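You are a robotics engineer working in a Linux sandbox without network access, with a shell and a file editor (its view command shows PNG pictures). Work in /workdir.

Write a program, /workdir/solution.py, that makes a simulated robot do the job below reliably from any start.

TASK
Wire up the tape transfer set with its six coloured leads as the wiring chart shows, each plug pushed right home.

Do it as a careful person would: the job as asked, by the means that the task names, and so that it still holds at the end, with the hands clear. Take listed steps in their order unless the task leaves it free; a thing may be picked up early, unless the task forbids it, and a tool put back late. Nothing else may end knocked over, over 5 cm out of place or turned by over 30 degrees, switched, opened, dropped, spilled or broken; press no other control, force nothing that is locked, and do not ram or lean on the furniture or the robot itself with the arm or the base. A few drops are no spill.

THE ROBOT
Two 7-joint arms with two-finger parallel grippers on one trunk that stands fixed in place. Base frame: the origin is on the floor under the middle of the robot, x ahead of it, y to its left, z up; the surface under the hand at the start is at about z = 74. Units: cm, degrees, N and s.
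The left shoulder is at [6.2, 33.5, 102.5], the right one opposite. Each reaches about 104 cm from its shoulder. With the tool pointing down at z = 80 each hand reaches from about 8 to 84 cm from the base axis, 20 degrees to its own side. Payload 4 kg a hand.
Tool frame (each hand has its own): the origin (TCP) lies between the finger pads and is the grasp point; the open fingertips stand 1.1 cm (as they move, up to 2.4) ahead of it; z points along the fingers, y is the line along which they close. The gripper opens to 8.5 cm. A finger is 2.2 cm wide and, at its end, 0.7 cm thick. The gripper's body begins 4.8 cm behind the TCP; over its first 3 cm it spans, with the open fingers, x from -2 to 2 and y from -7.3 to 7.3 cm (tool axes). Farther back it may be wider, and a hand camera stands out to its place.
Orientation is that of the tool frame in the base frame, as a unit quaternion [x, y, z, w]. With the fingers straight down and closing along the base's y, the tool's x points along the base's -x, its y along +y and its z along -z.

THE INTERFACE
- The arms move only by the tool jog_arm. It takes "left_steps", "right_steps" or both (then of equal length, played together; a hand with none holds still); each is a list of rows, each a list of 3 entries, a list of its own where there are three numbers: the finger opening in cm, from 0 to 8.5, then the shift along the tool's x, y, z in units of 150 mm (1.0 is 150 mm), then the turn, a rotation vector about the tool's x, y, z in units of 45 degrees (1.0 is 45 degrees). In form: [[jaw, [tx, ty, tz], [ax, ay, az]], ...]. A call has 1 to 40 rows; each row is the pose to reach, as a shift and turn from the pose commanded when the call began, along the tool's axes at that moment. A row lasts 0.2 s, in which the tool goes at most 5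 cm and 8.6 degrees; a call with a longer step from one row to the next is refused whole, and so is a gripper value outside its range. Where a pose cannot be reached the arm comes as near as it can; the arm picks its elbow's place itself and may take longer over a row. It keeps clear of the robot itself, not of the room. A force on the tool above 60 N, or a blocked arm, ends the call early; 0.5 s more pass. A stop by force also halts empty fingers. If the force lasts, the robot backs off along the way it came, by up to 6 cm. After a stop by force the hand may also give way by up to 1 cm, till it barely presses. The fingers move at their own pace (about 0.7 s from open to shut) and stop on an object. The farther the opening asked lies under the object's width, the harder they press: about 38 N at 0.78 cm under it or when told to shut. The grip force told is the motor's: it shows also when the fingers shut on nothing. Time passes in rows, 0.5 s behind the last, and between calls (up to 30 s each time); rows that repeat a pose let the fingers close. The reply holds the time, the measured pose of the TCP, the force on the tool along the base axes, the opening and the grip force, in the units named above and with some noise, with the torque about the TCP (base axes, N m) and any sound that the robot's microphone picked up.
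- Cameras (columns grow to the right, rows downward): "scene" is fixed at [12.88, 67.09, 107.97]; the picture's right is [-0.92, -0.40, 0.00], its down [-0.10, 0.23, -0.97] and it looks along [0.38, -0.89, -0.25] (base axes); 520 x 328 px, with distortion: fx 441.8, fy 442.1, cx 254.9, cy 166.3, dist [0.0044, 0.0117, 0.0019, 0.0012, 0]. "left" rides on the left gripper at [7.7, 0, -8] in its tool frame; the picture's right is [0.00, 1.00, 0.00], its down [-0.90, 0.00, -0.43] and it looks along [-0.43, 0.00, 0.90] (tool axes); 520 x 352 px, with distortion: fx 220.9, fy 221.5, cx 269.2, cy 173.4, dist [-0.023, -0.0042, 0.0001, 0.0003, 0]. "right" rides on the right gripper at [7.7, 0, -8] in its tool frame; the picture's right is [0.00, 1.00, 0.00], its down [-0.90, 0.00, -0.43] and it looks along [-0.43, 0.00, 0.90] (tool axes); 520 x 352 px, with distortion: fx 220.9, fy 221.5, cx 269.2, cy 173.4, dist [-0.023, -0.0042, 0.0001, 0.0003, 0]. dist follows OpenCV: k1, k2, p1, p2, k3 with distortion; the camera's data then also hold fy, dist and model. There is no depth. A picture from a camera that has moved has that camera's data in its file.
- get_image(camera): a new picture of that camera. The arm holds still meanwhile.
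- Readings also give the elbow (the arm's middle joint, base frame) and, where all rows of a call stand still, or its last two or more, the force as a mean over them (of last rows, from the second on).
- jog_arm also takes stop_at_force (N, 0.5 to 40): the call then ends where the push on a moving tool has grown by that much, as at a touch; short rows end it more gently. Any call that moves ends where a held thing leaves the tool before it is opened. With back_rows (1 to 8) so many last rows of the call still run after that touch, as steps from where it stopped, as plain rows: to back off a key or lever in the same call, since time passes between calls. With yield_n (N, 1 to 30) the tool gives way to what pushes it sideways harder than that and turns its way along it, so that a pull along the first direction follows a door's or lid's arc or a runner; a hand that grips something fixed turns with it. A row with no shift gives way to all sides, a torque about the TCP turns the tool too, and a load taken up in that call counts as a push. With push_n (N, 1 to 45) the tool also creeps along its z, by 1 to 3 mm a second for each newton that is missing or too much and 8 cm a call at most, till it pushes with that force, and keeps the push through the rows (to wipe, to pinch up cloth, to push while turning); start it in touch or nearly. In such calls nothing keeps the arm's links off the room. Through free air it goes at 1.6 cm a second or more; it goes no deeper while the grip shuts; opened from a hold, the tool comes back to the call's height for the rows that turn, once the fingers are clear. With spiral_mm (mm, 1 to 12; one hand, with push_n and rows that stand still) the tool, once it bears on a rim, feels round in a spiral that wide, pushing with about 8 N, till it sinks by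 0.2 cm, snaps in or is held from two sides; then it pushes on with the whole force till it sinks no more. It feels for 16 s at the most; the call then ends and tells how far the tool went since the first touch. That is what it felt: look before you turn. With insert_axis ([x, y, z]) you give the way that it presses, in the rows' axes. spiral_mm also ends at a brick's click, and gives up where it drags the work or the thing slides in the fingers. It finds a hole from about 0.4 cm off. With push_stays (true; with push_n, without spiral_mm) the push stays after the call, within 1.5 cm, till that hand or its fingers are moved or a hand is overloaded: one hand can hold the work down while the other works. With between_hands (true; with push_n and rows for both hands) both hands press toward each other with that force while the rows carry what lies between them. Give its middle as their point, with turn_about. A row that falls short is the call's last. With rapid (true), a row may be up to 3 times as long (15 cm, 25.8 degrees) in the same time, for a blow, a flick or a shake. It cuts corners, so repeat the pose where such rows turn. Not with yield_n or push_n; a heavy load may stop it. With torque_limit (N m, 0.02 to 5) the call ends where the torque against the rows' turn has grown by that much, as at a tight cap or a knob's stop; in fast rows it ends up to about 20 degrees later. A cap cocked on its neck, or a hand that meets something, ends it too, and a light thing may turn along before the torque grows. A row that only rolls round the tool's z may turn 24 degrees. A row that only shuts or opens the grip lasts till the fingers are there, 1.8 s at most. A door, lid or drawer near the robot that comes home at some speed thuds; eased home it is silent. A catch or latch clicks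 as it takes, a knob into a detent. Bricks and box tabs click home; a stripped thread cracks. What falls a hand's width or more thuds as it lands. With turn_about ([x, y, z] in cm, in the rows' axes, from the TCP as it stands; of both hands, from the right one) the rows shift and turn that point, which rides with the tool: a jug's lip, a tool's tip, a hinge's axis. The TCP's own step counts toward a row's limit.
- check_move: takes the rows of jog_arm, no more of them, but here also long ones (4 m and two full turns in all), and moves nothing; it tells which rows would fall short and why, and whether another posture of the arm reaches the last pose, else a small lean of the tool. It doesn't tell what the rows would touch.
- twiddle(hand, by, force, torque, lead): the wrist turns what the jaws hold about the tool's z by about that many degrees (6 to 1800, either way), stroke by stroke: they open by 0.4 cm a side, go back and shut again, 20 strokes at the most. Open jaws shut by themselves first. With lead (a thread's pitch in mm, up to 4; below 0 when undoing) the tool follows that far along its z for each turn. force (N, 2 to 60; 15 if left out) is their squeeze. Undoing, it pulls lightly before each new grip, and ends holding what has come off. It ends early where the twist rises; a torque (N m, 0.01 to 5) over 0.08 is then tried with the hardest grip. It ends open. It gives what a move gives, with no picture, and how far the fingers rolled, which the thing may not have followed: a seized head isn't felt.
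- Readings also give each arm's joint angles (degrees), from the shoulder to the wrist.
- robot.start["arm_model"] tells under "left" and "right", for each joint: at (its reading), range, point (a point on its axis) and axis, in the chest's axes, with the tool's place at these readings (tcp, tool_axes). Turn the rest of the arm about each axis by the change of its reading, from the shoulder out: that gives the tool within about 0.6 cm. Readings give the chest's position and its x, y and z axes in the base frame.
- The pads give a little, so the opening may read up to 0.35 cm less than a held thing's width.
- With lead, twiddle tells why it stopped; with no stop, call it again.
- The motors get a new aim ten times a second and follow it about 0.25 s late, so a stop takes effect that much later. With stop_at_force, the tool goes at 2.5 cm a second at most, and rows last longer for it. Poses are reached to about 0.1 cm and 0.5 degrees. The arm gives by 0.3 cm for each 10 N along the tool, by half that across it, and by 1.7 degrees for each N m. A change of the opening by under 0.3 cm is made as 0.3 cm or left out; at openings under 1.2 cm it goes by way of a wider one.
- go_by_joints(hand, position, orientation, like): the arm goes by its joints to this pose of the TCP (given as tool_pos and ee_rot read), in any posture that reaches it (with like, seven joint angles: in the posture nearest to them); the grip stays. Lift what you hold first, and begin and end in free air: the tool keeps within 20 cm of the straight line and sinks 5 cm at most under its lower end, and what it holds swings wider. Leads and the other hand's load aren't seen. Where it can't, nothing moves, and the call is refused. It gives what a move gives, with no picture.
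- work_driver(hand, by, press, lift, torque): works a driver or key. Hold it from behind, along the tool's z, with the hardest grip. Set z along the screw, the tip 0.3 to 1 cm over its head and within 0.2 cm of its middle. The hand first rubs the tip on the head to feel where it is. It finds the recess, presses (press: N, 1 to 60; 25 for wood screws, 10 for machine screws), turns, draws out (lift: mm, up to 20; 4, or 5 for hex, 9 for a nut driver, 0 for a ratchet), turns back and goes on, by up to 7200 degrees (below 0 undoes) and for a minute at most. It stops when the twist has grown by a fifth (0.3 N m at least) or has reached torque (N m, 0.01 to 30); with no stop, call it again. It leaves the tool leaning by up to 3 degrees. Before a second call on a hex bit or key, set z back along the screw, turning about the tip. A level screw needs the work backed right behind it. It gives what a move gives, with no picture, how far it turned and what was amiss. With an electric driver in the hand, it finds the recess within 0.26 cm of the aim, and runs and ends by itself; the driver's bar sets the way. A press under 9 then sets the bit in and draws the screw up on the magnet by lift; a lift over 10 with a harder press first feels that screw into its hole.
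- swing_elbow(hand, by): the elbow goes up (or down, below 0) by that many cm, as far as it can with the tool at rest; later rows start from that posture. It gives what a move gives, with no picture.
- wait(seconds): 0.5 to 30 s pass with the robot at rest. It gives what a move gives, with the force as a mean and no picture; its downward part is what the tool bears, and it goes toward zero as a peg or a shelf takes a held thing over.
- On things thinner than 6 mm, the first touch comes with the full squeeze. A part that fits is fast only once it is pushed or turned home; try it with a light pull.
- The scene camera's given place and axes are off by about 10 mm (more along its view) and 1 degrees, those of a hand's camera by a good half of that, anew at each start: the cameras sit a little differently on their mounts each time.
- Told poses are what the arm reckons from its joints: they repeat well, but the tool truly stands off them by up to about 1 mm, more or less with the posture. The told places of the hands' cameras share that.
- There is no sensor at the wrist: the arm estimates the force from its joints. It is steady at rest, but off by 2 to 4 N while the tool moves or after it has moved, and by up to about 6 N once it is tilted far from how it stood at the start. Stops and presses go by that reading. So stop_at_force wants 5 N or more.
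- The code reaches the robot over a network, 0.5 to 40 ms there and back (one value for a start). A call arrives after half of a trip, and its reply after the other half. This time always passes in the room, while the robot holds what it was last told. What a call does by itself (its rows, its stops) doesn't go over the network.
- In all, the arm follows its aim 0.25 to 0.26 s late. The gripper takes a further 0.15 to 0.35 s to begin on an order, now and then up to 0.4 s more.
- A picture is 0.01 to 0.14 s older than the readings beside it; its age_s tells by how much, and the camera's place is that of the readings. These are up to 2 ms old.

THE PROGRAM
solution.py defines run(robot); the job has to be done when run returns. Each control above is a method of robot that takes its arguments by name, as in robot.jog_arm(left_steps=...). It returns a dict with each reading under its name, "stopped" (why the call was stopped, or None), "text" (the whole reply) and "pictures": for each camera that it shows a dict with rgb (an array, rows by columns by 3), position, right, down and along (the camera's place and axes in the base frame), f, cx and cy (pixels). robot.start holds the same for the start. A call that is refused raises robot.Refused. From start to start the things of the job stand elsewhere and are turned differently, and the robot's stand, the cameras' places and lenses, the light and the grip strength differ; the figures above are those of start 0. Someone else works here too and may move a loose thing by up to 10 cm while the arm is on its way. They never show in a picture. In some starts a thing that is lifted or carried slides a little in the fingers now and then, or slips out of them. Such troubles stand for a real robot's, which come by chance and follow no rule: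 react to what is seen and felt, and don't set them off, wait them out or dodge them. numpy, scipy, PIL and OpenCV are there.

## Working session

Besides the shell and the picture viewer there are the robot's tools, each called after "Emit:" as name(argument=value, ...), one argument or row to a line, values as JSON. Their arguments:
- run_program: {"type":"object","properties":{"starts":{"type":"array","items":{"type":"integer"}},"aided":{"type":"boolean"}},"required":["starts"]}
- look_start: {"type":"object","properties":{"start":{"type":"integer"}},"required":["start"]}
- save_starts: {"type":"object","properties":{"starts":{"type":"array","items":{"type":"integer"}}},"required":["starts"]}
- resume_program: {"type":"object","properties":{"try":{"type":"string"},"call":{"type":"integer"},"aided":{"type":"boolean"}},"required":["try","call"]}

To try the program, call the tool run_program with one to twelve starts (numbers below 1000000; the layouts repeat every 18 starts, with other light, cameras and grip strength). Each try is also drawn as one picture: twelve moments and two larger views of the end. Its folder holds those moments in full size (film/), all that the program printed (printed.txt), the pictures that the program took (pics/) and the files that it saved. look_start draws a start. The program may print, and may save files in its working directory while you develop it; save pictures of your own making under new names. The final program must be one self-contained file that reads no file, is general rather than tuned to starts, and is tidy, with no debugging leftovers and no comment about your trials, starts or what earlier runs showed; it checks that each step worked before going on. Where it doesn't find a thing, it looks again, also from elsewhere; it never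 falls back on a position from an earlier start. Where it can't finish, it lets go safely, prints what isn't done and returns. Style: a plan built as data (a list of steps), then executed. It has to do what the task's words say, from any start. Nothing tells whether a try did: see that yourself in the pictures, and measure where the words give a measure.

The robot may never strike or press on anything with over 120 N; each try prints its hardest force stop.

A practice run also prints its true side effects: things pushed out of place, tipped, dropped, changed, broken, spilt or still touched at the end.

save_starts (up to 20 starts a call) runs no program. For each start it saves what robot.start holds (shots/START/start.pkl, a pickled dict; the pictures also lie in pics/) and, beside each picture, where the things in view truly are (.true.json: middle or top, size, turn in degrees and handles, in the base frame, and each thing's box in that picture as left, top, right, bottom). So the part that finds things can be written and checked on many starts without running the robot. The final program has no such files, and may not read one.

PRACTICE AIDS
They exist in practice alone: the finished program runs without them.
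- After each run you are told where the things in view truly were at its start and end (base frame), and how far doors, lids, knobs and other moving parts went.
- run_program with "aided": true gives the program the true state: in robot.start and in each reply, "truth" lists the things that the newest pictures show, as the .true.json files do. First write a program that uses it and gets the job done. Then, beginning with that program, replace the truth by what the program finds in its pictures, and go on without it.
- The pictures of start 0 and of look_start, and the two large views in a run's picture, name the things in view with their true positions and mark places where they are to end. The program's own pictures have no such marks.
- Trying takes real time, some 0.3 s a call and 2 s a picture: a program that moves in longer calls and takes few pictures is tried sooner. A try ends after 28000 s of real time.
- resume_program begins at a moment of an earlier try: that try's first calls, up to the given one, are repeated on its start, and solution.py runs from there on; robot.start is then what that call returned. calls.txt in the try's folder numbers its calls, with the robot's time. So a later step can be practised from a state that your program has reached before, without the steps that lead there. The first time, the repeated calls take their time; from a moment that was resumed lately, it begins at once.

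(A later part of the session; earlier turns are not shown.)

```bash
cd /workdir && wc -l src/*.py && cat build.sh && cat src/f_job.py
```

```text
  158 src/a_data.py
  206 src/b_cal.py
  204 src/c_leads.py
  176 src/d_arm.py
   55 src/e_survey.py
  610 src/f_job.py
 1409 total
#!/bin/bash
# build.sh [extra files] : final sources, then the extras
cd /workdir; cat src/*.py "$@" > solution.py && python -c "import ast;ast.parse(open('solution.py').read())" && wc -l solution.py


# ---------------------------------------------------------------- the job

# A grip: the arm, its pose with the fingers down around the thing, how far they open for it,
# and the thing's width and height.
Grip = namedtuple("Grip", "arm pose opening width height")
# A lead's left or right end as found, with a wide and a close map of the table around its plug.
Sight = namedtuple("Sight", "plug end wide close")

GRIP_BACK = 0.3  # the fingertips take a plug this far behind the middle of its body
PITCHES = (8.0, 12.0, 16.0, 20.0, 24.0, 28.0)  # of grips for plugging in
LEANS = (0.0, 8.0, -8.0, 16.0, -16.0, 24.0, -24.0)  # of other grips
UNHEEDING_ATTEMPTS = (8, 12, 15)  # these try to plug in even though something seems to be in the way
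CLEAR_OF_PANELS = -9.0
ASIDE_Y = -76.0
PUSH_LIMIT, RIM_LIMIT, DRAG_LIMIT = 32.0, 14.0, 12.0
# The offsets in y and z at which a plug that meets the rim of its socket is offered again.
FEELING_ROUND = [(0.0, 0.0), *(0.17 * direction(np.array([0, 180, -60, -120, 60, 120])))]
# The ways to handle a plug; those to move it depend on what hinders the fingers beside it.
# The open way with the lowest number is taken, and each use that doesn't free the plug adds 1.
WAYS_TO_PLUG_IN = {"insert": -0.4, "flatten and insert": -0.2}
WAYS_TO_MOVE = {"nothing": {"carry": 0.0, "draw": 0.2, "rake": 0.4, "slide": 0.6, "tug": 0.8},
                "cord": {"carry": 0.0, "slide": 0.2, "draw": 0.4, "rake": 1.6, "tug": 1.8},
                "more": {"slide": 0.0, "draw": 0.2, "tug": 0.4, "rake": 0.6, "carry": 0.8}}
LOOKOUTS = [(-19.0, 33.0, -2.0), (-25.0, 26.0, -10.0), (-11.0, 23.0, -2.0)]  # x, height, pitch
CLOSE_LOOKS = [(0, 20, -12), (3, 20, -5), (6, 20, 0), (9, 20, 5), (12, 20, 10), (-4, 20, -25),
               (-6, 26, -30), (6, 28, 0)]  # how far back from the thing, height, pitch


def socket_of(colour, end):
    return CHART[colour][end == "right"]


def on_table(place, yaw, pitch=0.0, roll=0.0, above=0.0):
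    """The pose whose shut fingertips stand at that place, their lowest edge just on the table."""
    lowest = np.sin(np.radians(np.abs([pitch, roll]))) @ (FINGER_HALF_WIDTH, 0.6)
    return pose_of(np.r_[place, TABLE + lowest + above], yaw, pitch, roll, at=FINGERTIPS)


def grip_on(arm, plug, pitch, above=0.0):
    shape = PLUGS[plug.colour]
    pose = on_table(plug.place - GRIP_BACK * direction(plug.yaw), arm.wrap(plug.yaw), pitch, above=above)
    return Grip(arm, pose, shape.width + 1.0, shape.width, shape.height)


def holds(grip):
    return -0.35 < grip.arm.width() - grip.width < 0.15


def ways_to_move(sight, attempt):
    """The ways to move a plug. A first attempt leaves the awkward ones for later."""
    ways = WAYS_TO_MOVE[sight.close.hindrance(sight.plug)]
    return ways if attempt else {way: rank for way, rank in ways.items() if (way, rank) == ("carry", 0.0)}


class Job:
    def __init__(self, robot):
        self.bench = Bench()
        self.arms = {hand: Arm(robot, self.bench, hand) for hand in SIDE}
        self.plugged = set()
        self.inspected = set()  # the sockets that have been looked at since a lead was last touched
        self.held = None
        self.expected = {}  # (colour, end): the place at which that plug is to be looked for first
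        self.tried = {}  # (colour, end): where that plug lay, and the ways that have been tried on it
        self.unconfirmed = np.inf  # the place of the last plug that didn't show from just above

    # ------------------------------------------------------------ choosing and moving arms

    def by_preference(self, hand):
        return sorted(self.arms.values(), key=lambda arm: arm.hand != hand)

    def allows(self, arm, pose, opening):
        """Whether the arm can stand at the pose, and come down to it from above."""
        return all(arm.reaches(way) and not hits(way, opening, self.plugged)
                   for way in (pose, shifted(pose, z=3), shifted(pose, z=6)))

    def go(self, arm, pose, opening):
        """Brings an empty hand to a pose; if it gets stuck, once more from its parking posture."""
        for other in self.arms.values():
            if other is not arm:
                other.park()
        if arm.travel(pose, opening, self.plugged):
            return True
        arm.park()
        return arm.travel(pose, opening, self.plugged)

    # ------------------------------------------------------------ looking

    def map_from(self, hand, eyes, height=0.5):
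        """The table as seen from the first of the (x, y, height, pitch) that a camera can go to."""
        for arm in self.by_preference(hand):
            for x, y, above, pitch in eyes:
                pose = camera_pose(x, y, TABLE + above, arm.easy_yaw((x + 5, y)), pitch)
                if (arm.reaches(pose) and not hits(pose, 0.0, self.plugged, 1.0)
                        and self.go(arm, pose, 0.0)):
                    return TableMap(arm.look(), self.bench, height)
        return None

    def close_map(self, hand, place):
        return self.map_from(hand, [(place[0] - back, place[1], *rest) for back, *rest in CLOSE_LOOKS])

    def shows_plug(self, colour, end):
        """Whether a look from one side or the other shows the lead's plug in its socket."""
        place = self.bench.socket(socket_of(colour, end))[:2]
        hand = "left" if place[1] > -21 else "right"
        tables = (self.map_from(hand, [(x, place[1] + aside, 26, -5) for x in (-10, -12)], SOCKET_HEIGHT)
                  for aside in (4.0, -4.0))
        return any(table and table.cover(table.levels[colour], place, 0.0, -3.6, -2.0, 0, 0.1) > 0.6
                   for table in tables)

    def loose_plugs(self, table, colour, end):
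        """The plugs in a map that stick in no socket and could be at that end of their lead."""
        if table is None:
            return []
        stuck = [self.bench.socket(name) - (1.4, 0, 0) for name in self.plugged & set(CHART[colour])]
        shadows = [table.eye + (at - table.eye) * (table.eye[2] - table.z) / (table.eye[2] - at[2])
                   for at in stuck]

        def nearest_end(plug):
            return min(SIDE, key=lambda side: np.linalg.norm(plug.place - self.expected[colour, side]))

        return [plug for plug in table.plugs(colour)
                if all(np.linalg.norm(plug.place - shadow[:2]) > 3.0 for shadow in shadows)
                and (stuck or SIDE[end] * direction(plug.yaw)[1] > -0.3 or nearest_end(plug) == end)]

    def sightings(self, colour, end):
        """Looks from one place after the other; yields the close looks that each one leads to."""
        expected = self.expected[colour, end][1]
        spots = [(x, y, height, pitch) for y in expected + np.array([0, -22, 22, -44, 44, -66, 66])
                 for x, height, pitch in LOOKOUTS if TABLE_RIGHT < y < TABLE_LEFT]
        spots.sort(key=lambda spot: abs(spot[1] - expected) + 1.2 * abs(spot[2] - LOOKOUTS[0][1]))
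        checked = []
        for count, spot in enumerate(spots):
            wide = self.map_from(end, [spot])
            for guess in self.loose_plugs(wide, colour, end)[:2]:
                looks = sum(np.linalg.norm(guess.place - place) < 2 for place in checked)
                if guess.score < 0.25 or looks > count // 3:
                    continue
                checked.append(guess.place)
                close = self.close_map(end, guess.place - 2 * direction(guess.yaw))
                for plug in self.loose_plugs(close, colour, end):
                    if np.linalg.norm(plug.place - guess.place) < 12:
                        yield count, Sight(plug, end, wide, close)

    def locate(self, attempt, colour, end):
        """The loose plug at a lead's end: the first that is plain to see, else the likeliest.

        If it doesn't show, its lead is tugged so that the next attempt may find it.
        """
        best = None
        for count, sight in self.sightings(colour, end):
            if best is None or sight.plug.score > best.plug.score:
                best = sight
            if best.plug.score > 0.55 - 0.03 * count:
                break
        if attempt > 0 and (best is None or best.plug.score < 0.5 and attempt % 3 == 0):
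            self.tug(colour, end, attempt)
            return None
        if best:
            self.expected[colour, end] = best.plug.place
        return best

    # ------------------------------------------------------------ planning grips

    def socket_pose(self, colour, end, pitch, gap=0.0):
        """The pose that holds a plug, taken with that pitch, its nose that far off the socket."""
        shape = PLUGS[colour]
        x, y, _ = self.bench.socket(socket_of(colour, end))
        x -= shape.length / 2 + shape.nose + GRIP_BACK + gap
        return on_table((x, y), 0.0, pitch, above=SOCKET_HEIGHT - shape.height / 2)

    def plugging_grip(self, plug, end):
        """A grip on the plug's body from which it can go into its socket, or None."""
        for arm in self.by_preference(end):
            for pitch in PITCHES:
                grip = grip_on(arm, plug, pitch)
                home = self.socket_pose(plug.colour, end, pitch, -PLUGS[plug.colour].nose - 0.3)
                if (abs(grip.pose[3]) < 170 and arm.reaches(shifted(home, x=1, z=3))
                        and not hits(home, grip.opening, margin=0.0) and self.allows(*grip[:3])):
                    return grip
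        return None

    def body_grip(self, sight, above, opening):
        """Any grip on the plug's body with the fingertips that far above the table, or None."""
        grips = (grip_on(arm, sight.plug, pitch, above)._replace(opening=opening)
                 for arm in self.by_preference(sight.end) for pitch in LEANS)
        return next((grip for grip in grips if self.allows(*grip[:3])), None)

    def carrying_grip(self, sight):
        """A grip to carry the plug by, or None. If a cord lies beside it, the fingertips pass over that."""
        width, free = PLUGS[sight.plug.colour].width, sight.close.hindrance(sight.plug) == "nothing"
        return self.body_grip(sight, 0.0 if free else min(CORD_WIDTH, 0.3 * width), width + 1.0)

    def drawing_grip(self, sight, skip):
        """A pinch on the cord a little behind the plug, or so many places farther back, or None."""
        plug, table = sight.plug, sight.close
        places, yaws = table.cord(plug, 24.0 if plug.place[0] < CLEAR_OF_PANELS else 8.0)
        costs = np.abs(np.arange(len(places)) - 2 - skip)
        return self.cord_grip(table, plug.colour, sight.end, places, yaws, costs)

    def cord_grip(self, table, colour, end, places, yaws, costs):
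        """A pinch on a lead's cord at the cheapest of the places where it lies bare, or None."""
        bare = np.flatnonzero(table.bare(colour, places, yaws))
        grips = (Grip(arm, on_table(places[index], yaw, pitch), CORD_WIDTH + 1.05, CORD_WIDTH, CORD_WIDTH)
                 for index in sorted(bare, key=costs.__getitem__)
                 for arm in self.by_preference(end) for pitch in LEANS
                 for yaw in sorted(arm.wrap(yaws[index] + np.array([0, 180])), key=abs))
        return next((grip for grip in grips if self.allows(*grip[:3])), None)

    def laying_pose(self, sight, grip, wanted):
        """The pose that lays the gripped plug down near the wanted place, with room to take it."""
        plug, table, arm = sight.plug, sight.wide, grip.arm
        leash = grip.pose[:2] - plug.place
        if np.linalg.norm(leash) > 8:  # from so far back, the plug can only be pulled
            wanted = plug.place + 9 * leash / np.linalg.norm(leash)
        tries = grid(np.arange(-28.0, -5.0), wanted[1] + np.arange(-12.0, 13.0),
                     np.arange(-90, 91, 15.0)).reshape(-1, 3)
        places, turns, yaws = tries[:, :2], tries[:, 2], plug.yaw + tries[:, 2]
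        pull = places - table.cord(plug, 16.0)[0][-1]
        bend = np.abs(near_angle(yaws - np.degrees(np.arctan2(pull[:, 1], pull[:, 0])), 0))
        room = table.room(plug)
        lack = (PLUGS[plug.colour].width / 2 + 2.6
                - table.at(room, along(places, yaws, patch(-2.5, 2.0, 0, 0))).min(-1))
        crossing = table.at(room, np.linspace(plug.place, places, 20)).min(0) < 0.25
        costs = (np.linalg.norm(places - wanted, axis=1) + 14 * crossing
                 + 4 * np.maximum(0, lack) ** 2 + 20 * np.maximum(0, lack - 0.9) ** 2
                 + 0.1 * bend + 0.02 * np.linalg.norm(leash) * np.abs(turns)
                 + 2 * np.maximum(0, places[:, 0] - CLEAR_OF_PANELS)
                 + 0.5 * np.maximum(0, (plug.place - places) @ direction(plug.yaw))
                 + 20 * (np.linalg.norm(places - plug.place, axis=1) < 2.5)
                 + 20 * (wanted[1] == ASIDE_Y) * (places[:, 1] > ASIDE_Y + 3)
                 + 10 * (1 - table.at(table.seen, places)))
        usable = (places[:, 1] > ASIDE_Y - 2.5) & (places[:, 1] < TABLE_LEFT - 5)
        for name in self.plugged & set(CHART[plug.colour]):
            span = places - 2.3 * direction(yaws) - self.bench.socket(name)[:2] + (4.0, 0.0)
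            usable &= np.linalg.norm(span, axis=1) < LEAD_LENGTH - 6
        for index in np.flatnonzero(usable)[np.argsort(costs[usable])][:600]:
            pose = grip.pose + np.r_[0, 0, 0, turns[index], 0, 0]
            pose[:2] = places[index] + turned(leash, turns[index])
            nearby = (plug._replace(place=places[index] + (off, 0), yaw=yaws[index] + 8 * off)
                      for off in (-1.0, 1.0))
            if (-60 < arm.side * pose[3] < 280 and self.allows(arm, pose, grip.opening)
                    and all(self.plugging_grip(laid, sight.end) for laid in nearby)):
                return pose
        return None

    # ------------------------------------------------------------ taking and laying down

    def hover(self, grip, plug=None):
        """Goes above a grip, and looks whether its plug is still there to be taken. None if not.

        A nose can pass for part of the body, so of two sightings the one farther back counts.
        A plug that doesn't show from here is taken once it has been found at the same place again.
        """
        self.inspected.clear()
        if not self.go(grip.arm, shifted(grip.pose, z=6), grip.opening):
            return None
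        if plug is None:
            return grip
        table = TableMap(grip.arm.look(), self.bench)
        for seen in table.plugs(plug.colour):
            ahead, aside = turned(seen.place - plug.place, -plug.yaw)
            turn = near_angle(seen.yaw - plug.yaw, 0)
            if seen.score > 0.35 and -1.0 < ahead < 1.5 and abs(aside) < 0.7 and abs(turn) < 12:
< truncated lines 277-326 >
... arm.move(opening=0.0, hold=2)
        if arm.width() > 0.12:
            arm.move(opening=4.0, hold=2)
            arm.move(shifted(arm.commanded(), z=6), step=2.0)

    def lay_down(self):
        """Lowers what the fingers hold where they are, and lets go of it."""
        if self.held:
            arm, pose, opening = self.held[:3]
            if arm.width() > 0.12:
                below = shifted(arm.commanded(), z=pose[2] + 0.15 - arm.commanded()[2])
                arm.move(below, step=1.0, stop_at_force=DRAG_LIMIT)
            self.let_go(arm, opening)

    # ------------------------------------------------------------ freeing plugs
    # rake, tug, slide and shift tell whether they found a way to go about it.

    def drag(self, target):
        """Lifts what is held a little, draws it to the target pose and lays it down there."""
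        lifted = shifted(self.held.arm.commanded(), z=2.5)
        outward = np.clip(target[0] - lifted[0], -3.0, 0.0)
        self.held.arm.move(lifted, shifted(lifted, x=outward), shifted(target, z=2.5),
                           step=0.5, turn=4.0, stop_at_force=DRAG_LIMIT)
        self.lay_down()

    def rake(self, sight, skip):
        """Draws the cord behind a plug away from the panels with the shut, leaning fingers."""
        places, _ = sight.close.cord(sight.plug)
        costs = np.abs(np.arange(len(places)) - 3 - skip) + 13 * np.maximum(0, places[:, 0] + 2.0)
        starts = ((arm, on_table((min(x + 1.4, -1.0), y), 90.0 * arm.side, 0.0, -lean * arm.side, 0.08))
                  for x, y in places[np.argsort(costs)]
                  for arm in self.by_preference(sight.end) for lean in (0.0, 12.0, 20.0, 28.0, 36.0))
        self.inspected.clear()
        arm, pose = next((start for start in starts if self.allows(*start, 0.0)), (None, None))
        if arm is None or not self.go(arm, shifted(pose, x=-1.5, z=6), 0.0):
            return False
        end = on_table((min(CLEAR_OF_PANELS - 3, pose[0] - 3), pose[1]), pose[3], 0.0,
                       np.clip(pose[5], -12, 12), 0.08)
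        arm.move(shifted(pose, z=2.0), step=2.0)
        arm.settle(shifted(pose, z=2.0))
        arm.move(pose, step=0.3, stop_at_force=8)
        rise = max(0.0, arm.measured()[2] - pose[2] - 0.2)
        arm.move(shifted(pose, z=rise), shifted(pose, x=-3.0, z=rise), shifted(end, z=rise),
                 step=0.5, stop_at_force=DRAG_LIMIT)
        back = shifted(arm.commanded(), x=0.5)
        arm.move(back, shifted(back, z=6), step=2.0)
        return True

    def tug(self, colour, end, attempt):
        """Pulls a lead toward the open by a bare stretch of its cord near where its plug should be."""
        last = self.expected[colour, end]
        towards = -SIDE[end] * 12.0 * (attempt % 4)
        table = self.map_from(end, [(x, np.clip(last[1] + towards, ASIDE_Y, 0.0), height, pitch)
                                    for x, height, pitch in LOOKOUTS])
        places, yaws = table.stretches(colour) if table else ([], [])
        if not len(places):
            return False
        costs = np.abs(np.linalg.norm(places - last, axis=1) - 4 - 2 * attempt)
        grip = self.cord_grip(table, colour, end, places, yaws, costs)
        if grip and self.hover(grip) and self.take(grip, self.pinch):
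            away = grip.pose[:2] - last
            x, y = grip.pose[:2] + 6 * away / np.linalg.norm(away) + (-6.0, 0.0)
            self.drag(np.r_[np.clip(x, -24, CLEAR_OF_PANELS), np.clip(y, ASIDE_Y, 5), grip.pose[2:]])
        return bool(grip)

    def slide(self, sight):
        """Presses the fingertips on a plug, which needs no room beside it, and slides it to a free spot."""
        shape = PLUGS[sight.plug.colour]
        grip = self.body_grip(sight, shape.height - 0.1 * shape.round, 0.6 * shape.round)
        target = grip and self.laying_pose(sight, grip, sight.plug.place)
        if target is None or sight.close.crossed(sight.plug, -2.2, 1.4):
            return False
        grip = self.hover(grip, sight.plug)
        if grip:
            arm, pose = grip.arm, grip.pose
            arm.move(shifted(pose, z=1.5), step=2.5)
            arm.settle(shifted(pose, z=1.5))
            arm.move(shifted(pose, z=-0.25), step=0.4, hold=2)
            rise = arm.measured()[2] - pose[2] - 0.25
            arm.move(shifted(pose, z=rise), shifted(target, z=rise),
                     step=0.4, turn=3.0, stop_at_force=DRAG_LIMIT)
            arm.move(shifted(arm.commanded(), z=6), step=2.0)
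            self.expected[sight.plug.colour, sight.end] = arm.commanded()[:2]
        return True

    def shift(self, sight, grip, wanted):
        """Moves a plug, by a grip on its body or its cord, to a free spot near the wanted one."""
        target = grip and self.laying_pose(sight, grip, wanted)
        if target is None:
            return False
        grip = self.hover(grip, sight.plug if grip.width > CORD_WIDTH else None)
        if grip and self.take(grip, self.pinch):
            self.drag(target)
            way = grip.arm.commanded()[:2] - grip.pose[:2]
            self.expected[sight.plug.colour, sight.end] = sight.plug.place + way
        return True

    # ------------------------------------------------------------ plugging in

    def push_home(self, arm, front, nose):
        """Pushes the held plug straight in from the pose where its nose meets the socket.

        Tells how that ended: "home", on the "rim" of the socket, or "amiss".
        """
        resting = arm.force()
        moved = arm.move(shifted(front, x=0.1), step=0.3, hold=2)
        while not arm.heard("snap"):
            force, miss = arm.force() - resting, arm.measured() - front
            short = nose - miss[0]
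            if not moved or short < -0.55:
                return "amiss"
            if -force[0] > (RIM_LIMIT if short > 0.7 else PUSH_LIMIT):
                return "rim" if short > 0.55 else "amiss"
            aside = 0.03 * force[1:] if force[0] < -4 else -0.5 * miss[1:3]
            moved = arm.move(arm.commanded() + np.r_[0.25, aside, -0.7 * miss[3:]], hold=2)
        return "home"

    def feel_in(self, grip, front, nose):
        """Offers the held plug to its socket, all round the aim if need be. True once it has snapped in."""
        for y, z in FEELING_ROUND:
            before = shifted(front, -0.5, y, z)
            if not (grip.arm.move(before, step=1.0) and holds(grip)):
                break
            grip.arm.settle(before)
            ending = self.push_home(grip.arm, shifted(before, x=0.5), nose)
            if ending != "rim":
                return ending == "home"
        return False

    def plug_with(self, grip, colour, end):
        """Carries the held plug to its socket and pushes it home, or else back to where it lay."""
        arm, start = grip.arm, grip.arm.commanded()
        front = shifted(self.socket_pose(colour, end, grip.pose[4]), z=arm.measured()[2] - grip.pose[2])
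        before = shifted(front, x=-9.0, z=2.4)
        lifted = shifted(start, *(-direction(start[3])), z=4.0)
        facing = np.r_[min(0.7 * start[0] + 0.3 * before[0], before[0]),
                       0.7 * start[1] + 0.3 * before[1], before[2:]]
        ways = [lifted, np.r_[min(lifted[0], CLEAR_OF_PANELS), lifted[1], before[2], lifted[3:]],
                facing, before, shifted(front, x=-1.0, z=2.2)]
        if arm.move(*ways, step=2.0, turn=6.0):
            if self.feel_in(grip, front, PLUGS[colour].nose):
                self.plugged.add(socket_of(colour, end))
                arm.move(arm.measured(), step=0.5)
                self.let_go(arm, grip.opening - 0.2)
                return
            arm.move(shifted(front, x=-1.0), step=0.4)
            if holds(grip):
                arm.move(*ways[::-1], shifted(start, z=2.0), step=2.0, turn=6.0)
        self.expected[colour, end] = arm.commanded()[:2]
        self.lay_down()

    def insert(self, sight, pinch):
        """Takes a plug and plugs it in. Tells whether it found a way to go about it."""
        planned = self.plugging_grip(sight.plug, sight.end)
        grip = planned and self.hover(planned, sight.plug)
        if grip and self.take(grip, pinch):
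            self.plug_with(grip, sight.plug.colour, sight.end)
        return bool(planned)

    # ------------------------------------------------------------ choosing what to do with a plug

    def handle(self, sight, ways, wanted, attempt):
        """Takes the lowest-ranking of the ways that is open."""
        plug, end, skip = sight.plug, sight.end, 4 * (attempt // 4 % 3)
        actions = {"insert": lambda: self.insert(sight, self.pinch),
                   "flatten and insert": lambda: self.insert(sight, self.pinch_flat),
                   "carry": lambda: self.shift(sight, self.carrying_grip(sight), wanted),
                   "draw": lambda: self.shift(sight, self.drawing_grip(sight, skip), wanted),
                   "slide": lambda: self.slide(sight),
                   "rake": lambda: self.rake(sight, skip + 4 * (attempt % 2 == 0)),
                   "tug": lambda: self.tug(plug.colour, end, attempt)}
        place, tried = self.tried.setdefault((plug.colour, end), (plug.place, []))
        freed = np.linalg.norm(plug.place - place) > 2.4 and sight.close.hindrance(plug) == "nothing"
        if freed or attempt == 0:
            tried = []
            self.tried[plug.colour, end] = plug.place, tried
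        for way in sorted(ways, key=lambda way: ways[way] + tried.count(way)):
            if actions[way]():
                tried.append(way)
                return

    # ------------------------------------------------------------ the steps of the plan
    # Each makes one attempt and tells whether its aim is reached.

    def find_sockets(self, attempt):
        for colour, sockets in CHART.items():
            middle = np.mean([SOCKETS[name].y for name in sockets]) / 2 - 14
            for end, side in SIDE.items():
                self.expected[colour, end] = np.array([TABLE_FRONT / 2, middle + 20 * side])
        self.clear_hands(attempt)
        return survey(self.bench, self.arms, ROW_LOOKS[attempt % len(ROW_LOOKS)])

    def pull_aside(self, attempt, colour):
        """Pulls a lead to the right, out of the ground that the phono leads' loops will cover."""
        sight = self.locate(attempt, colour, "right")
        if sight is None:
            return False
        x, y = sight.plug.place
        if y < ASIDE_Y + 5:
            self.expected[colour, "left"] = np.array([x, y + LEAD_LENGTH + 3])
            return True
        self.handle(sight, ways_to_move(sight, attempt), (min(x, CLEAR_OF_PANELS - 3), ASIDE_Y), attempt)
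        return False

    def draw_out(self, attempt, colour):
        """Gets a lead's left plug away from the panels before other plugs stick out above it."""
        sight = self.locate(attempt, colour, "left")
        if sight is None:
            return False
        if sight.plug.place[0] < CLEAR_OF_PANELS + 1.5:
            return True
        self.handle(sight, ways_to_move(sight, attempt), (CLEAR_OF_PANELS - 3, sight.plug.place[1]), attempt)
        return False

    def plug_in(self, attempt, colour, end):
        """Takes a plug that lies free and pushes it home; one that doesn't is moved first."""
        if socket_of(colour, end) in self.plugged:
            return True
        sight = self.locate(attempt, colour, end)
        if sight is None:
            return False
        ways = ways_to_move(sight, attempt) if attempt else {}
        if sight.close.hindrance(sight.plug) == "nothing" or attempt in UNHEEDING_ATTEMPTS:
            ways = {**WAYS_TO_PLUG_IN, **ways}
        self.handle(sight, ways, sight.plug.place, attempt)
        return socket_of(colour, end) in self.plugged

    def confirm(self, attempt, colour, end):
        """Looks whether a plug still sits in its socket; one that doesn't is plugged in anew."""
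        socket = socket_of(colour, end)
        if socket in self.plugged - self.inspected and not self.shows_plug(colour, end):
            self.plugged.remove(socket)
        self.inspected.add(socket)
        return self.plug_in(attempt, colour, end)

    def clear_hands(self, attempt):
        self.lay_down()
        for arm in sorted(self.arms.values(), key=lambda arm: arm.side * arm.commanded()[1]):
            arm.park()
        return True


# ---------------------------------------------------------------- the plan

# The steps of one stage may be done in any order; those that need no untangling go first.
Step = namedtuple("Step", "stage action arguments afterwards", defaults=[()])
PHONO_LEADS, OTHER_LEADS = ("red", "white", "yellow"), ("grey", "blue", "green")
MAKE_ROOM = [Step("make room", Job.pull_aside, (colour,)) for colour in OTHER_LEADS]
PLAN = [
    Step("survey", Job.find_sockets, ()),
    *MAKE_ROOM,
    *[Step("free the phono plugs", Job.draw_out, (colour,)) for colour in PHONO_LEADS],
    *[Step("player", Job.plug_in, (colour, "left")) for colour in PHONO_LEADS],
    # A phono plug may take a lead along that lies on its cord, so room is made again after each.
    *[Step("converter inputs", Job.plug_in, (colour, "right"), MAKE_ROOM) for colour in PHONO_LEADS[::-1]],
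    *[Step("free the other plugs", Job.draw_out, (colour,)) for colour in OTHER_LEADS],
    *[Step("converter outputs", Job.plug_in, (colour, "left")) for colour in ("blue", "green", "grey")],
    *[Step("monitor and drive", Job.plug_in, (colour, "right")) for colour in ("grey", "green", "blue")],
    *[Step(stage, Job.confirm, (colour, end))
      for stage in ("inspect", "inspect after any mending") for colour in CHART for end in SIDE],
    Step("finish", Job.clear_hands, ()),
]
# The attempts that a step gets in a row, before the other open steps of its stage have their turn.
ROUNDS = [(0,), (1, 2, 3), (4, 5, 6), (7, 8, 9), (10, 11, 12), (13, 14, 15)]


def succeeds(robot, job, step, attempt):
    try:
        return step.action(job, attempt, *step.arguments)
    except robot.Refused as refusal:
        print("a move was refused:", refusal)
        job.clear_hands(attempt)
        return False


def work_through(robot, job, steps):
    """Does the steps of one stage. Tells whether all of them succeeded."""
    pending = list(steps)
    for attempts in ROUNDS:
        for step in list(pending):
            if any(succeeds(robot, job, step, attempt) for attempt in attempts):
                pending.remove(step)
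                work_through(robot, job, step.afterwards)
    return not pending


def run(robot):
    job = Job(robot)
    for stage, steps in groupby(PLAN, key=lambda step: step.stage):
        if not work_through(robot, job, steps) and stage == "survey":
            print("not done: the sockets were not found")
            break
    for colour, sockets in CHART.items():
        for socket in sockets:
            if socket not in job.plugged:
                print(f"not done: the {colour} lead is not plugged into {socket}")
```

```bash
cd /workdir && cat smoke.py dev.py ed.py sum.sh mkres.py | head -250
```

```text
from tplan import *
v=views('runs/017_start34/snap_087*')[0]; w=views('runs/017_start34/snap_086*')[0]
j=job_at(*v.bench.origin[:2],v.bench.yaw); j.bench.socket_y=v.bench.socket_y
def mv(self,*poses,opening=None,**k):
    if poses: self.aim=self.in_base(poses[-1]); self.heading=poses[-1][3]
    self.reply=dict(self.reply); self.reply[self.hand+'_tool_pos']=self.aim[0]; self.reply[self.hand+'_ee_rot']=Rotation.from_matrix(self.aim[1]).as_quat(); self.reply['text']='heard: snap'
    if opening is not None: self.reply[self.hand+'_width']=max(opening,W[0])
    return True
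Arm.move=mv; Arm.park=lambda s:None; Arm.look=lambda s:v
for c in CHART:
    for e in SIDE: j.expected[c,e]=np.array([-14.,-28 if e=='left' else -70])
close,wide=TableMap(v,j.bench),TableMap(w,j.bench); s=Sight(close.plugs('grey')[0],'left',wide,close); print(s.plug,ways_to_move(s,1))
for way,wd in (('insert',2),('flatten and insert',2),('carry',2),('draw',.4),('rake',0),('tug',.4)):
    W=[wd]; j.plugged.clear(); t=time.time(); j.handle(s,(way,),(-12,-28),1); print(way,j.tried['grey','left'][1],j.plugged,round(time.time()-t,1))
for a in range(3): print(j.plug_in(a,'blue','left'),j.tried.get(('blue','left')),j.draw_out(a,'grey'))


# ================= development harness
import sys, os, pickle, time, traceback
np.set_printoptions(precision=2, suppress=True, linewidth=220)
CAP = 2800
DEV = dict(n=0, truth={}, t0=time.time())
LOG = open('out.txt', 'w', buffering=1)
def log(*a): print(*a, file=LOG)
def _truth(r):
    T = r.get('truth')
    if T: DEV['last_truth'] = T
_move = Arm.move
def move(self, *poses, **kw):
    ok = _move(self, *poses, **kw); r = self.reply
    w = self.eased(poses[-1]) if poses else self.commanded()
    ex = [l for l in r['text'].split('\n') if not l.startswith(('left', 'right', 'chest', 'time_s'))]
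    log('   ', self.hand[0], sys._getframe(1).f_code.co_name, '' if ok else 'FAIL', w, 'e', (self.measured()-w), 'F', self.force().round(1), 'w', self.width(),
        'q', np.round(r[self.hand+'_joint angles']).astype(int) if not ok else '', ' '.join(ex), 't', r['time_s'])
    return ok
Arm.move = move
_park = Arm.park
def park(self):
    was = self.parked; _park(self); r = self.reply
    if not was: log('   ', self.hand[0], 'parked', self.measured(), np.round(r[self.hand+'_joint angles']).astype(int), r['stopped'] or '', 't', r['time_s'])
Arm.park = park
def look(self):
    r = self.robot.get_image(camera=self.hand); _truth(r)
    v = View(r['pictures'][self.hand], self.hand, self.tool(), self.width(), self.mount)
    f = sys._getframe(1); name = DEV.get('tag') or f.f_code.co_name
    pickle.dump(dict(picture=v.picture, hand=self.hand, tool=self.tool(), opening=self.width(), mount=self.mount.copy(),
                     bench=(*self.bench.origin[:2], self.bench.yaw), socket_y=dict(self.bench.socket_y), truth=r.get('truth'), t=self.reply['time_s']), open('snap_%03d_%s.pkl' % (DEV['n'], name), 'wb'))
    log('  LOOK', DEV['n'], name); DEV['n'] += 1
    return v
Arm.look = look
def short(x):
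    if isinstance(x, (list, tuple)) and not hasattr(x, '_fields'): return '[' + ', '.join(short(y) for y in x[:5]) + ']'
    if isinstance(x, Sight): return short(x.plug)
    if hasattr(x, '_fields'): return type(x).__name__ + '(' + ', '.join(short(y) for y in x) + ')'
    if isinstance(x, (float, np.floating)): return '%.2f' % x
    if isinstance(x, np.ndarray): return str(x) if x.size < 9 else 'arr%s' % (x.shape,)
    if isinstance(x, Arm): return x.hand
    if isinstance(x, (str, int, bool, np.bool_, type(None))): return str(x)
    if isinstance(x, View): return 'view'
    return '.'
def traced(f):
    def g(*a, **k):
        r = f(*a, **k); log(' ', f.__name__, short(a), '->', short(r)); return r
    return g
for _n in ('find_row', 'adjust', 'find_fingertip', 'calibrate', 'find_plugs', 'fit_plug', 'socket_offset'):
    if _n in globals(): globals()[_n] = traced(globals()[_n])
def method(cls, name, pre=False):
    f = getattr(cls, name)
    def g(self, *a, **k):
        if pre: log('>>', name, short(a))
        r = f(self, *a, **k); log(' <' if pre else '  ', name, short(a), '->', short(r)); return r
    g.__name__ = name; setattr(cls, name, g)
for _n in ('locate', 'shift', 'slide', 'rake', 'plug_with', 'tug', 'insert'): method(Job, _n, True)
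for _n in ('loose_plugs', 'carrying_grip', 'cord_grip', 'laying_pose', 'hover', 'take', 'push_home', 'shows_plug'): method(Job, _n)
method(TableMap, 'hindrance')
_push = Job.push_home
def push_home(self, arm, *a):
    DEV['tag'] = 'held'; arm.look(); DEV['tag'] = None
    return _push(self, arm, *a)
Job.push_home = push_home
def _step(s):
    def g(job, n, *a):
        DEV['job'] = job
        t = max(x.reply['time_s'] for x in job.arms.values()); assert t < CAP, 'cap'; log('\nSTEP', s.action.__name__, *a, 'n=%d' % n, 't', t)
        r = s.action(job, n, *a); log('DONE' if r else 'AGAIN', s.action.__name__, *a, n, 'took %.0f' % (max(x.reply['time_s'] for x in job.arms.values()) - t)); return r
    g.__name__ = s.action.__name__
    return s._replace(action=g, afterwards=[_step(a) for a in s.afterwards])
PLAN[:] = [_step(s) for s in PLAN]
_run = run
def run(robot):
    try: _run(robot)
    except Exception: log(traceback.format_exc()); print('CRASH', traceback.format_exc()[-300:])
    log('real', time.time() - DEV['t0'])
def sub(f,a,b):
    f='src/'+f if not f.startswith('dev') else f
    s=open(f).read(); assert s.count(a)==1,(f,a[:60],s.count(a)); open(f,'w').write(s.replace(a,b))
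def cut(f,a,z,b):
    "replace from the start of a up to (not including) z"
    f='src/'+f if not f.startswith('dev') else f
    s=open(f).read(); assert s.count(a)==1,(f,a[:60],s.count(a)); i=s.index(a); j=s.index(z,i+1) if z else len(s); open(f,'w').write(s[:i]+b+s[j:])
#!/bin/bash
# sum.sh RUN 'regex' [width] : the log of the steps whose header matches
awk -v p="$2" '/^STEP/{on=($0~p)} on' runs/$1/out.txt | grep -v "^    [lr] \(travel\|settle\|pinch\|let_go\|park\|take\|push_home\)  \|parked\|^$\|>> locate\|>> shift\|>> rake\|>> plug_with\|>> insert\|LOOK.*held\|plugging_grip.*None" | sed 's/  */ /g; s/\[ /[/g; s/; the commanded pose is now the measured one//' | awk '/LOOK/{printf "L%s ",$2; next} {print}' | cut -c1-${3:-170}
# mkres.py RUN TIME 'colour end' ... : writes dres.py, which restores the program's state at that time
import sys,glob,pickle,re
run,T=sys.argv[1],float(sys.argv[2]); mounts={}
for f in sorted(glob.glob('runs/%s/snap_*'%run))[14:]:
    r=pickle.load(open(f,'rb')); mounts[r['hand']]=[float(x) for x in r['mount']]
    if len(mounts)==2: break
done=[];exp={}
for b in open('runs/%s/out.txt'%run).read().split('\nSTEP ')[1:]:
    h=b.split('\n')[0].split()
    if float(h[-1])>=T: break
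    if re.search(r'push_home.*-> (True|home)',b): done.append((h[1],h[2]))
    for m in re.finditer(r'< locate \[\d+, (\w+), (\w+)\] -> Plug\(\w+, \[\s*(\S+)\s+(\S+)\s*\]',b): exp[m.group(1),m.group(2)]=[float(m.group(3)),float(m.group(4))]
steps=[tuple(a.split()) for a in sys.argv[3:]]
open('dres.py','w').write('''
def restore(job, attempt):
    job.bench.place(*%r); job.bench.socket_y.update(%r)
    for h, m in %r.items(): job.arms[h].mount[:] = m; job.arms[h].heading = job.arms[h].wrap(job.arms[h].commanded()[3])
    job.plugged |= {socket_of(*p) for p in %r}
    for c in CHART:
        for e in SIDE: job.expected[c, e] = np.array(%r.get((c, e), [-16, -30 + 20 * SIDE[e]]), float)
    for c, e in %r: pass
    return True
CAP = %f
PLAN[:] = [Step('r', restore, ())] + [_step(Step('s%%d' %% k, Job.plug_in, a)) for k, a in enumerate(%r)] + [_step(Step('f', Job.clear_hands, ()))]
'''%(tuple(float(x) for x in r['bench']),{k:float(v) for k,v in r['socket_y'].items()},mounts,done,exp,steps,T+450,steps))
```

```bash
cd /workdir && sed -n 272,332p src/f_job.py; cat src/a_data.py
```

```text
    def pinch(self, grip):
        """Feels for the table and shuts the fingers by stages, but not on anything too wide."""
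        arm, pose = grip.arm, grip.pose
        arm.move(shifted(pose, z=-0.2), step=0.4, hold=2)
        rise = np.clip(arm.measured()[2] - pose[2], 0.0, 0.4)
        arm.move(shifted(pose, z=0.05 + rise), step=0.4)
        resting = arm.force()
        for opening in (grip.width + 0.55, grip.width + 0.15):
            if (not arm.move(opening=opening) or arm.width() > opening + 0.15
                    or (arm.force() - resting)[2] > 10):
                return False
        return arm.move(opening=0.0, hold=3)

    def pinch_flat(self, grip):
        """Holds a plug lightly and presses it on the table, so that a tilted one slips in straight."""
        arm, pose, resting = grip.arm, grip.pose, grip.arm.force()
        arm.move(shifted(pose, z=0.68 * grip.height))
        if not arm.move(opening=grip.width - 0.15, hold=3) or arm.width() > grip.width + 0.35:
            return False
        while arm.measured()[2] > pose[2] + 0.08 and (arm.force() - resting)[2] < PUSH_LIMIT:
            if not arm.move(shifted(arm.commanded(), z=-0.2)):
                return False
        return arm.move(opening=0.0, hold=3) and arm.move(arm.measured())

    def take(self, grip, pinch):
        """Lowers the hovering fingers and shuts them in the given way. True if they hold."""
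        arm, pose = grip.arm, grip.pose
        arm.move(shifted(pose, z=1.5), step=2.5)
        arm.settle(shifted(pose, z=1.5))
        resting = arm.force()
        if (arm.move(shifted(pose, z=0.55), step=0.5) and (arm.force() - resting)[2] < 7
                and pinch(grip) and holds(grip)):
            self.held = grip
            return True
        self.let_go(arm, grip.opening)
        return False

    def let_go(self, arm, opening):
        """Opens the fingers and lifts them; a cord that comes up between them is shed."""
        self.held = None
        arm.move(opening=opening, hold=2)
        arm.move(shifted(arm.commanded(), z=6), step=2.0, hold=0)
        arm.move(opening=0.0, hold=2)
        if arm.width() > 0.12:
            arm.move(opening=4.0, hold=2)
            arm.move(shifted(arm.commanded(), z=6), step=2.0)

    def lay_down(self):
        """Lowers what the fingers hold where they are, and lets go of it."""
        if self.held:
            arm, pose, opening = self.held[:3]
            if arm.width() > 0.12:
                below = shifted(arm.commanded(), z=pose[2] + 0.15 - arm.commanded()[2])
                arm.move(below, step=1.0, stop_at_force=DRAG_LIMIT)
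            self.let_go(arm, opening)

    # ------------------------------------------------------------ freeing plugs
    # rake, tug, slide and shift tell whether they found a way to go about it.

    def drag(self, target):
"""Wires up the tape transfer set: six leads, twelve plugs, each pushed home until it snaps.

Lengths are in cm, angles in degrees, forces in N. A pose is [x, y, z, yaw, pitch, roll] of the
tool in the bench frame. That frame's origin lies on the floor under the player's VIDEO OUT
socket; x points into the front panels and y to the left along them.
"""
from collections import namedtuple
from copy import copy
from functools import lru_cache
from itertools import groupby

import cv2
import numpy as np
from scipy.ndimage import map_coordinates
from scipy.optimize import least_squares
from scipy.spatial.transform import Rotation

# ---------------------------------------------------------------- the equipment

TABLE = 74.0
SOCKET_HEIGHT = 4.0
TABLE_FRONT, TABLE_LEFT, TABLE_RIGHT = -33.0, 16.0, -84.0  # the part of the top that is used
LEAD_LENGTH, CORD_WIDTH = 44.0, 0.45

Shape = namedtuple("Shape", "length width height nose round")
PHONO = Shape(2.8, 1.2, 1.2, 0.9, True)
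PLUGS = {
    "yellow": PHONO,
    "white": PHONO,
    "red": PHONO,
    "green": Shape(2.7, 1.0, 1.0, 1.4, True),
    "grey": Shape(2.7, 2.0, 1.1, 0.9, False),
    "blue": Shape(2.7, 1.65, 0.8, 0.9, False),
}

Box = namedtuple("Box", "right left height")
BOXES = {
    "player": Box(-9.0, 13.5, 8.0),
    "converter": Box(-33.3, -10.8, 6.5),
    "monitor": Box(-50.7, -35.3, 18.0),
    "drive": Box(-58.7, -53.0, 12.0),
}

# Each socket's colour, and about where it sits along the row; the exact places are measured.
Socket = namedtuple("Socket", "colour y")
SOCKETS = {
    "player VIDEO IN": Socket("yellow", 11.8),
    "player L IN": Socket("white", 8.4),
    "player R IN": Socket("red", 5.0),
    "player VIDEO OUT": Socket("yellow", 0.0),
    "player L OUT": Socket("white", -3.4),
    "player R OUT": Socket("red", -6.8),
    "converter VIDEO IN": Socket("yellow", -12.6),
    "converter L IN": Socket("white", -16.0),
    "converter R IN": Socket("red", -19.4),
    "converter PICTURE": Socket("grey", -23.6),
    "converter SOUND": Socket("green", -27.6),
    "converter DATA": Socket("blue", -31.3),
    "monitor PICTURE": Socket("grey", -40.6),
    "monitor SOUND": Socket("green", -45.6),
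    "drive DATA": Socket("blue", -56.0),
}

# The wiring chart: each lead's left and right socket.
CHART = {
    "yellow": ("player VIDEO OUT", "converter VIDEO IN"),
    "white": ("player L OUT", "converter L IN"),
    "red": ("player R OUT", "converter R IN"),
    "grey": ("converter PICTURE", "monitor PICTURE"),
    "green": ("converter SOUND", "monitor SOUND"),
    "blue": ("converter DATA", "drive DATA"),
}

# ---------------------------------------------------------------- the robot

SIDE = {"left": 1, "right": -1}
FINGER_REACH = 2.4  # the nearly shut fingertips stand this far ahead of the TCP
FINGER_HALF_WIDTH = 1.1
WRIST_BACK = 31.0  # from the TCP back to the wrist
ARM_SPAN = (26.5, 71.0)  # usable distances between shoulder and wrist
SHOULDER = np.array([6.0, 33.0, 102.5])
CAMERA = (7.7, 0.0, -8.0)
FINGERTIPS = (0.0, 0.0, FINGER_REACH)

# The shut gripper's outline: distance from the fingertips, half depth, half width, and
# how much of the opening adds to that half width.
OUTLINE = np.array([[0.0, 1.1, 0.65, 0.5], [0.9, 1.1, 1.2, 0.5], [3.7, 1.2, 1.3, 0.5],
                    [5.1, 2.0, 3.1, 0.5], [8.8, 2.0, 6.0, 0.2], [10.2, 3.8, 6.0, 0.2],
                    [16.0, 4.7, 4.7, 0.0], [24.0, 4.7, 4.7, 0.0]])
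# What stands out from it, by x, y and z of the tool: the camera, the module above that,
# and a block on the opposite side.
ATTACHMENTS = [((5.0, 10.5), (-2.5, 0.0, 2.5), (-6.5, -11.5)),
               ((7.7,), (-4.6, 4.6), (-12.0, -15.0)),
               ((-5.35,), (-1.7, 1.7), (-6.7, -10.2))]


# ---------------------------------------------------------------- geometry

def direction(yaw):
    """The level unit vector, or vectors, at that heading."""
    return np.stack([np.cos(np.radians(yaw)), np.sin(np.radians(yaw))], -1)


def turned(vector, yaw):
    return vector[0] * direction(yaw) + vector[1] * direction(yaw + 90)


def near_angle(angle, near):
    """The same angle, within half a turn of the other one."""
    return near + (angle - near + 180) % 360 - 180


def tool_axes(yaw, pitch=0.0, roll=0.0):
    """The fingers point down, tipped ahead by pitch and leftward by roll; the camera is behind."""
    turn = Rotation.from_euler("ZXY", [yaw, roll, -pitch], degrees=True)
    return turn.as_matrix() @ np.diag([-1.0, 1.0, -1.0])


def tool_angles(axes):
    turn = Rotation.from_matrix(axes @ np.diag([-1.0, 1.0, -1.0]))
    yaw, roll, pitch = turn.as_euler("ZXY", degrees=True)
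    return np.array([yaw, -pitch, roll])


def pose_of(point, yaw, pitch=0.0, roll=0.0, at=(0.0, 0.0, 0.0)):
    """The pose that brings the place `at` of the tool frame to the point."""
    return np.r_[np.asarray(point) - tool_axes(yaw, pitch, roll) @ at, yaw, pitch, roll]


def shifted(pose, x=0.0, y=0.0, z=0.0):
    return pose + np.array([x, y, z, 0.0, 0.0, 0.0])


def grid(*axes):
    return np.stack(np.meshgrid(*axes, indexing="ij"), -1)


class Bench:
    """Where the row of sockets stands in the robot's base frame."""

    def __init__(self, x=0.0, y=0.0, yaw=0.0):
        self.place(x, y, yaw)
        self.socket_y = {name: socket.y for name, socket in SOCKETS.items()}

    def place(self, x, y, yaw):
        self.origin = np.array([x, y, 0.0])
        self.yaw = yaw
        self.axes = Rotation.from_euler("z", yaw, degrees=True).as_matrix()

    def to_base(self, points):
        return points @ self.axes.T + self.origin

    def from_base(self, points):
        return (points - self.origin) @ self.axes

    def socket(self, name):
        return np.array([0.0, self.socket_y[name], TABLE + SOCKET_HEIGHT])
```

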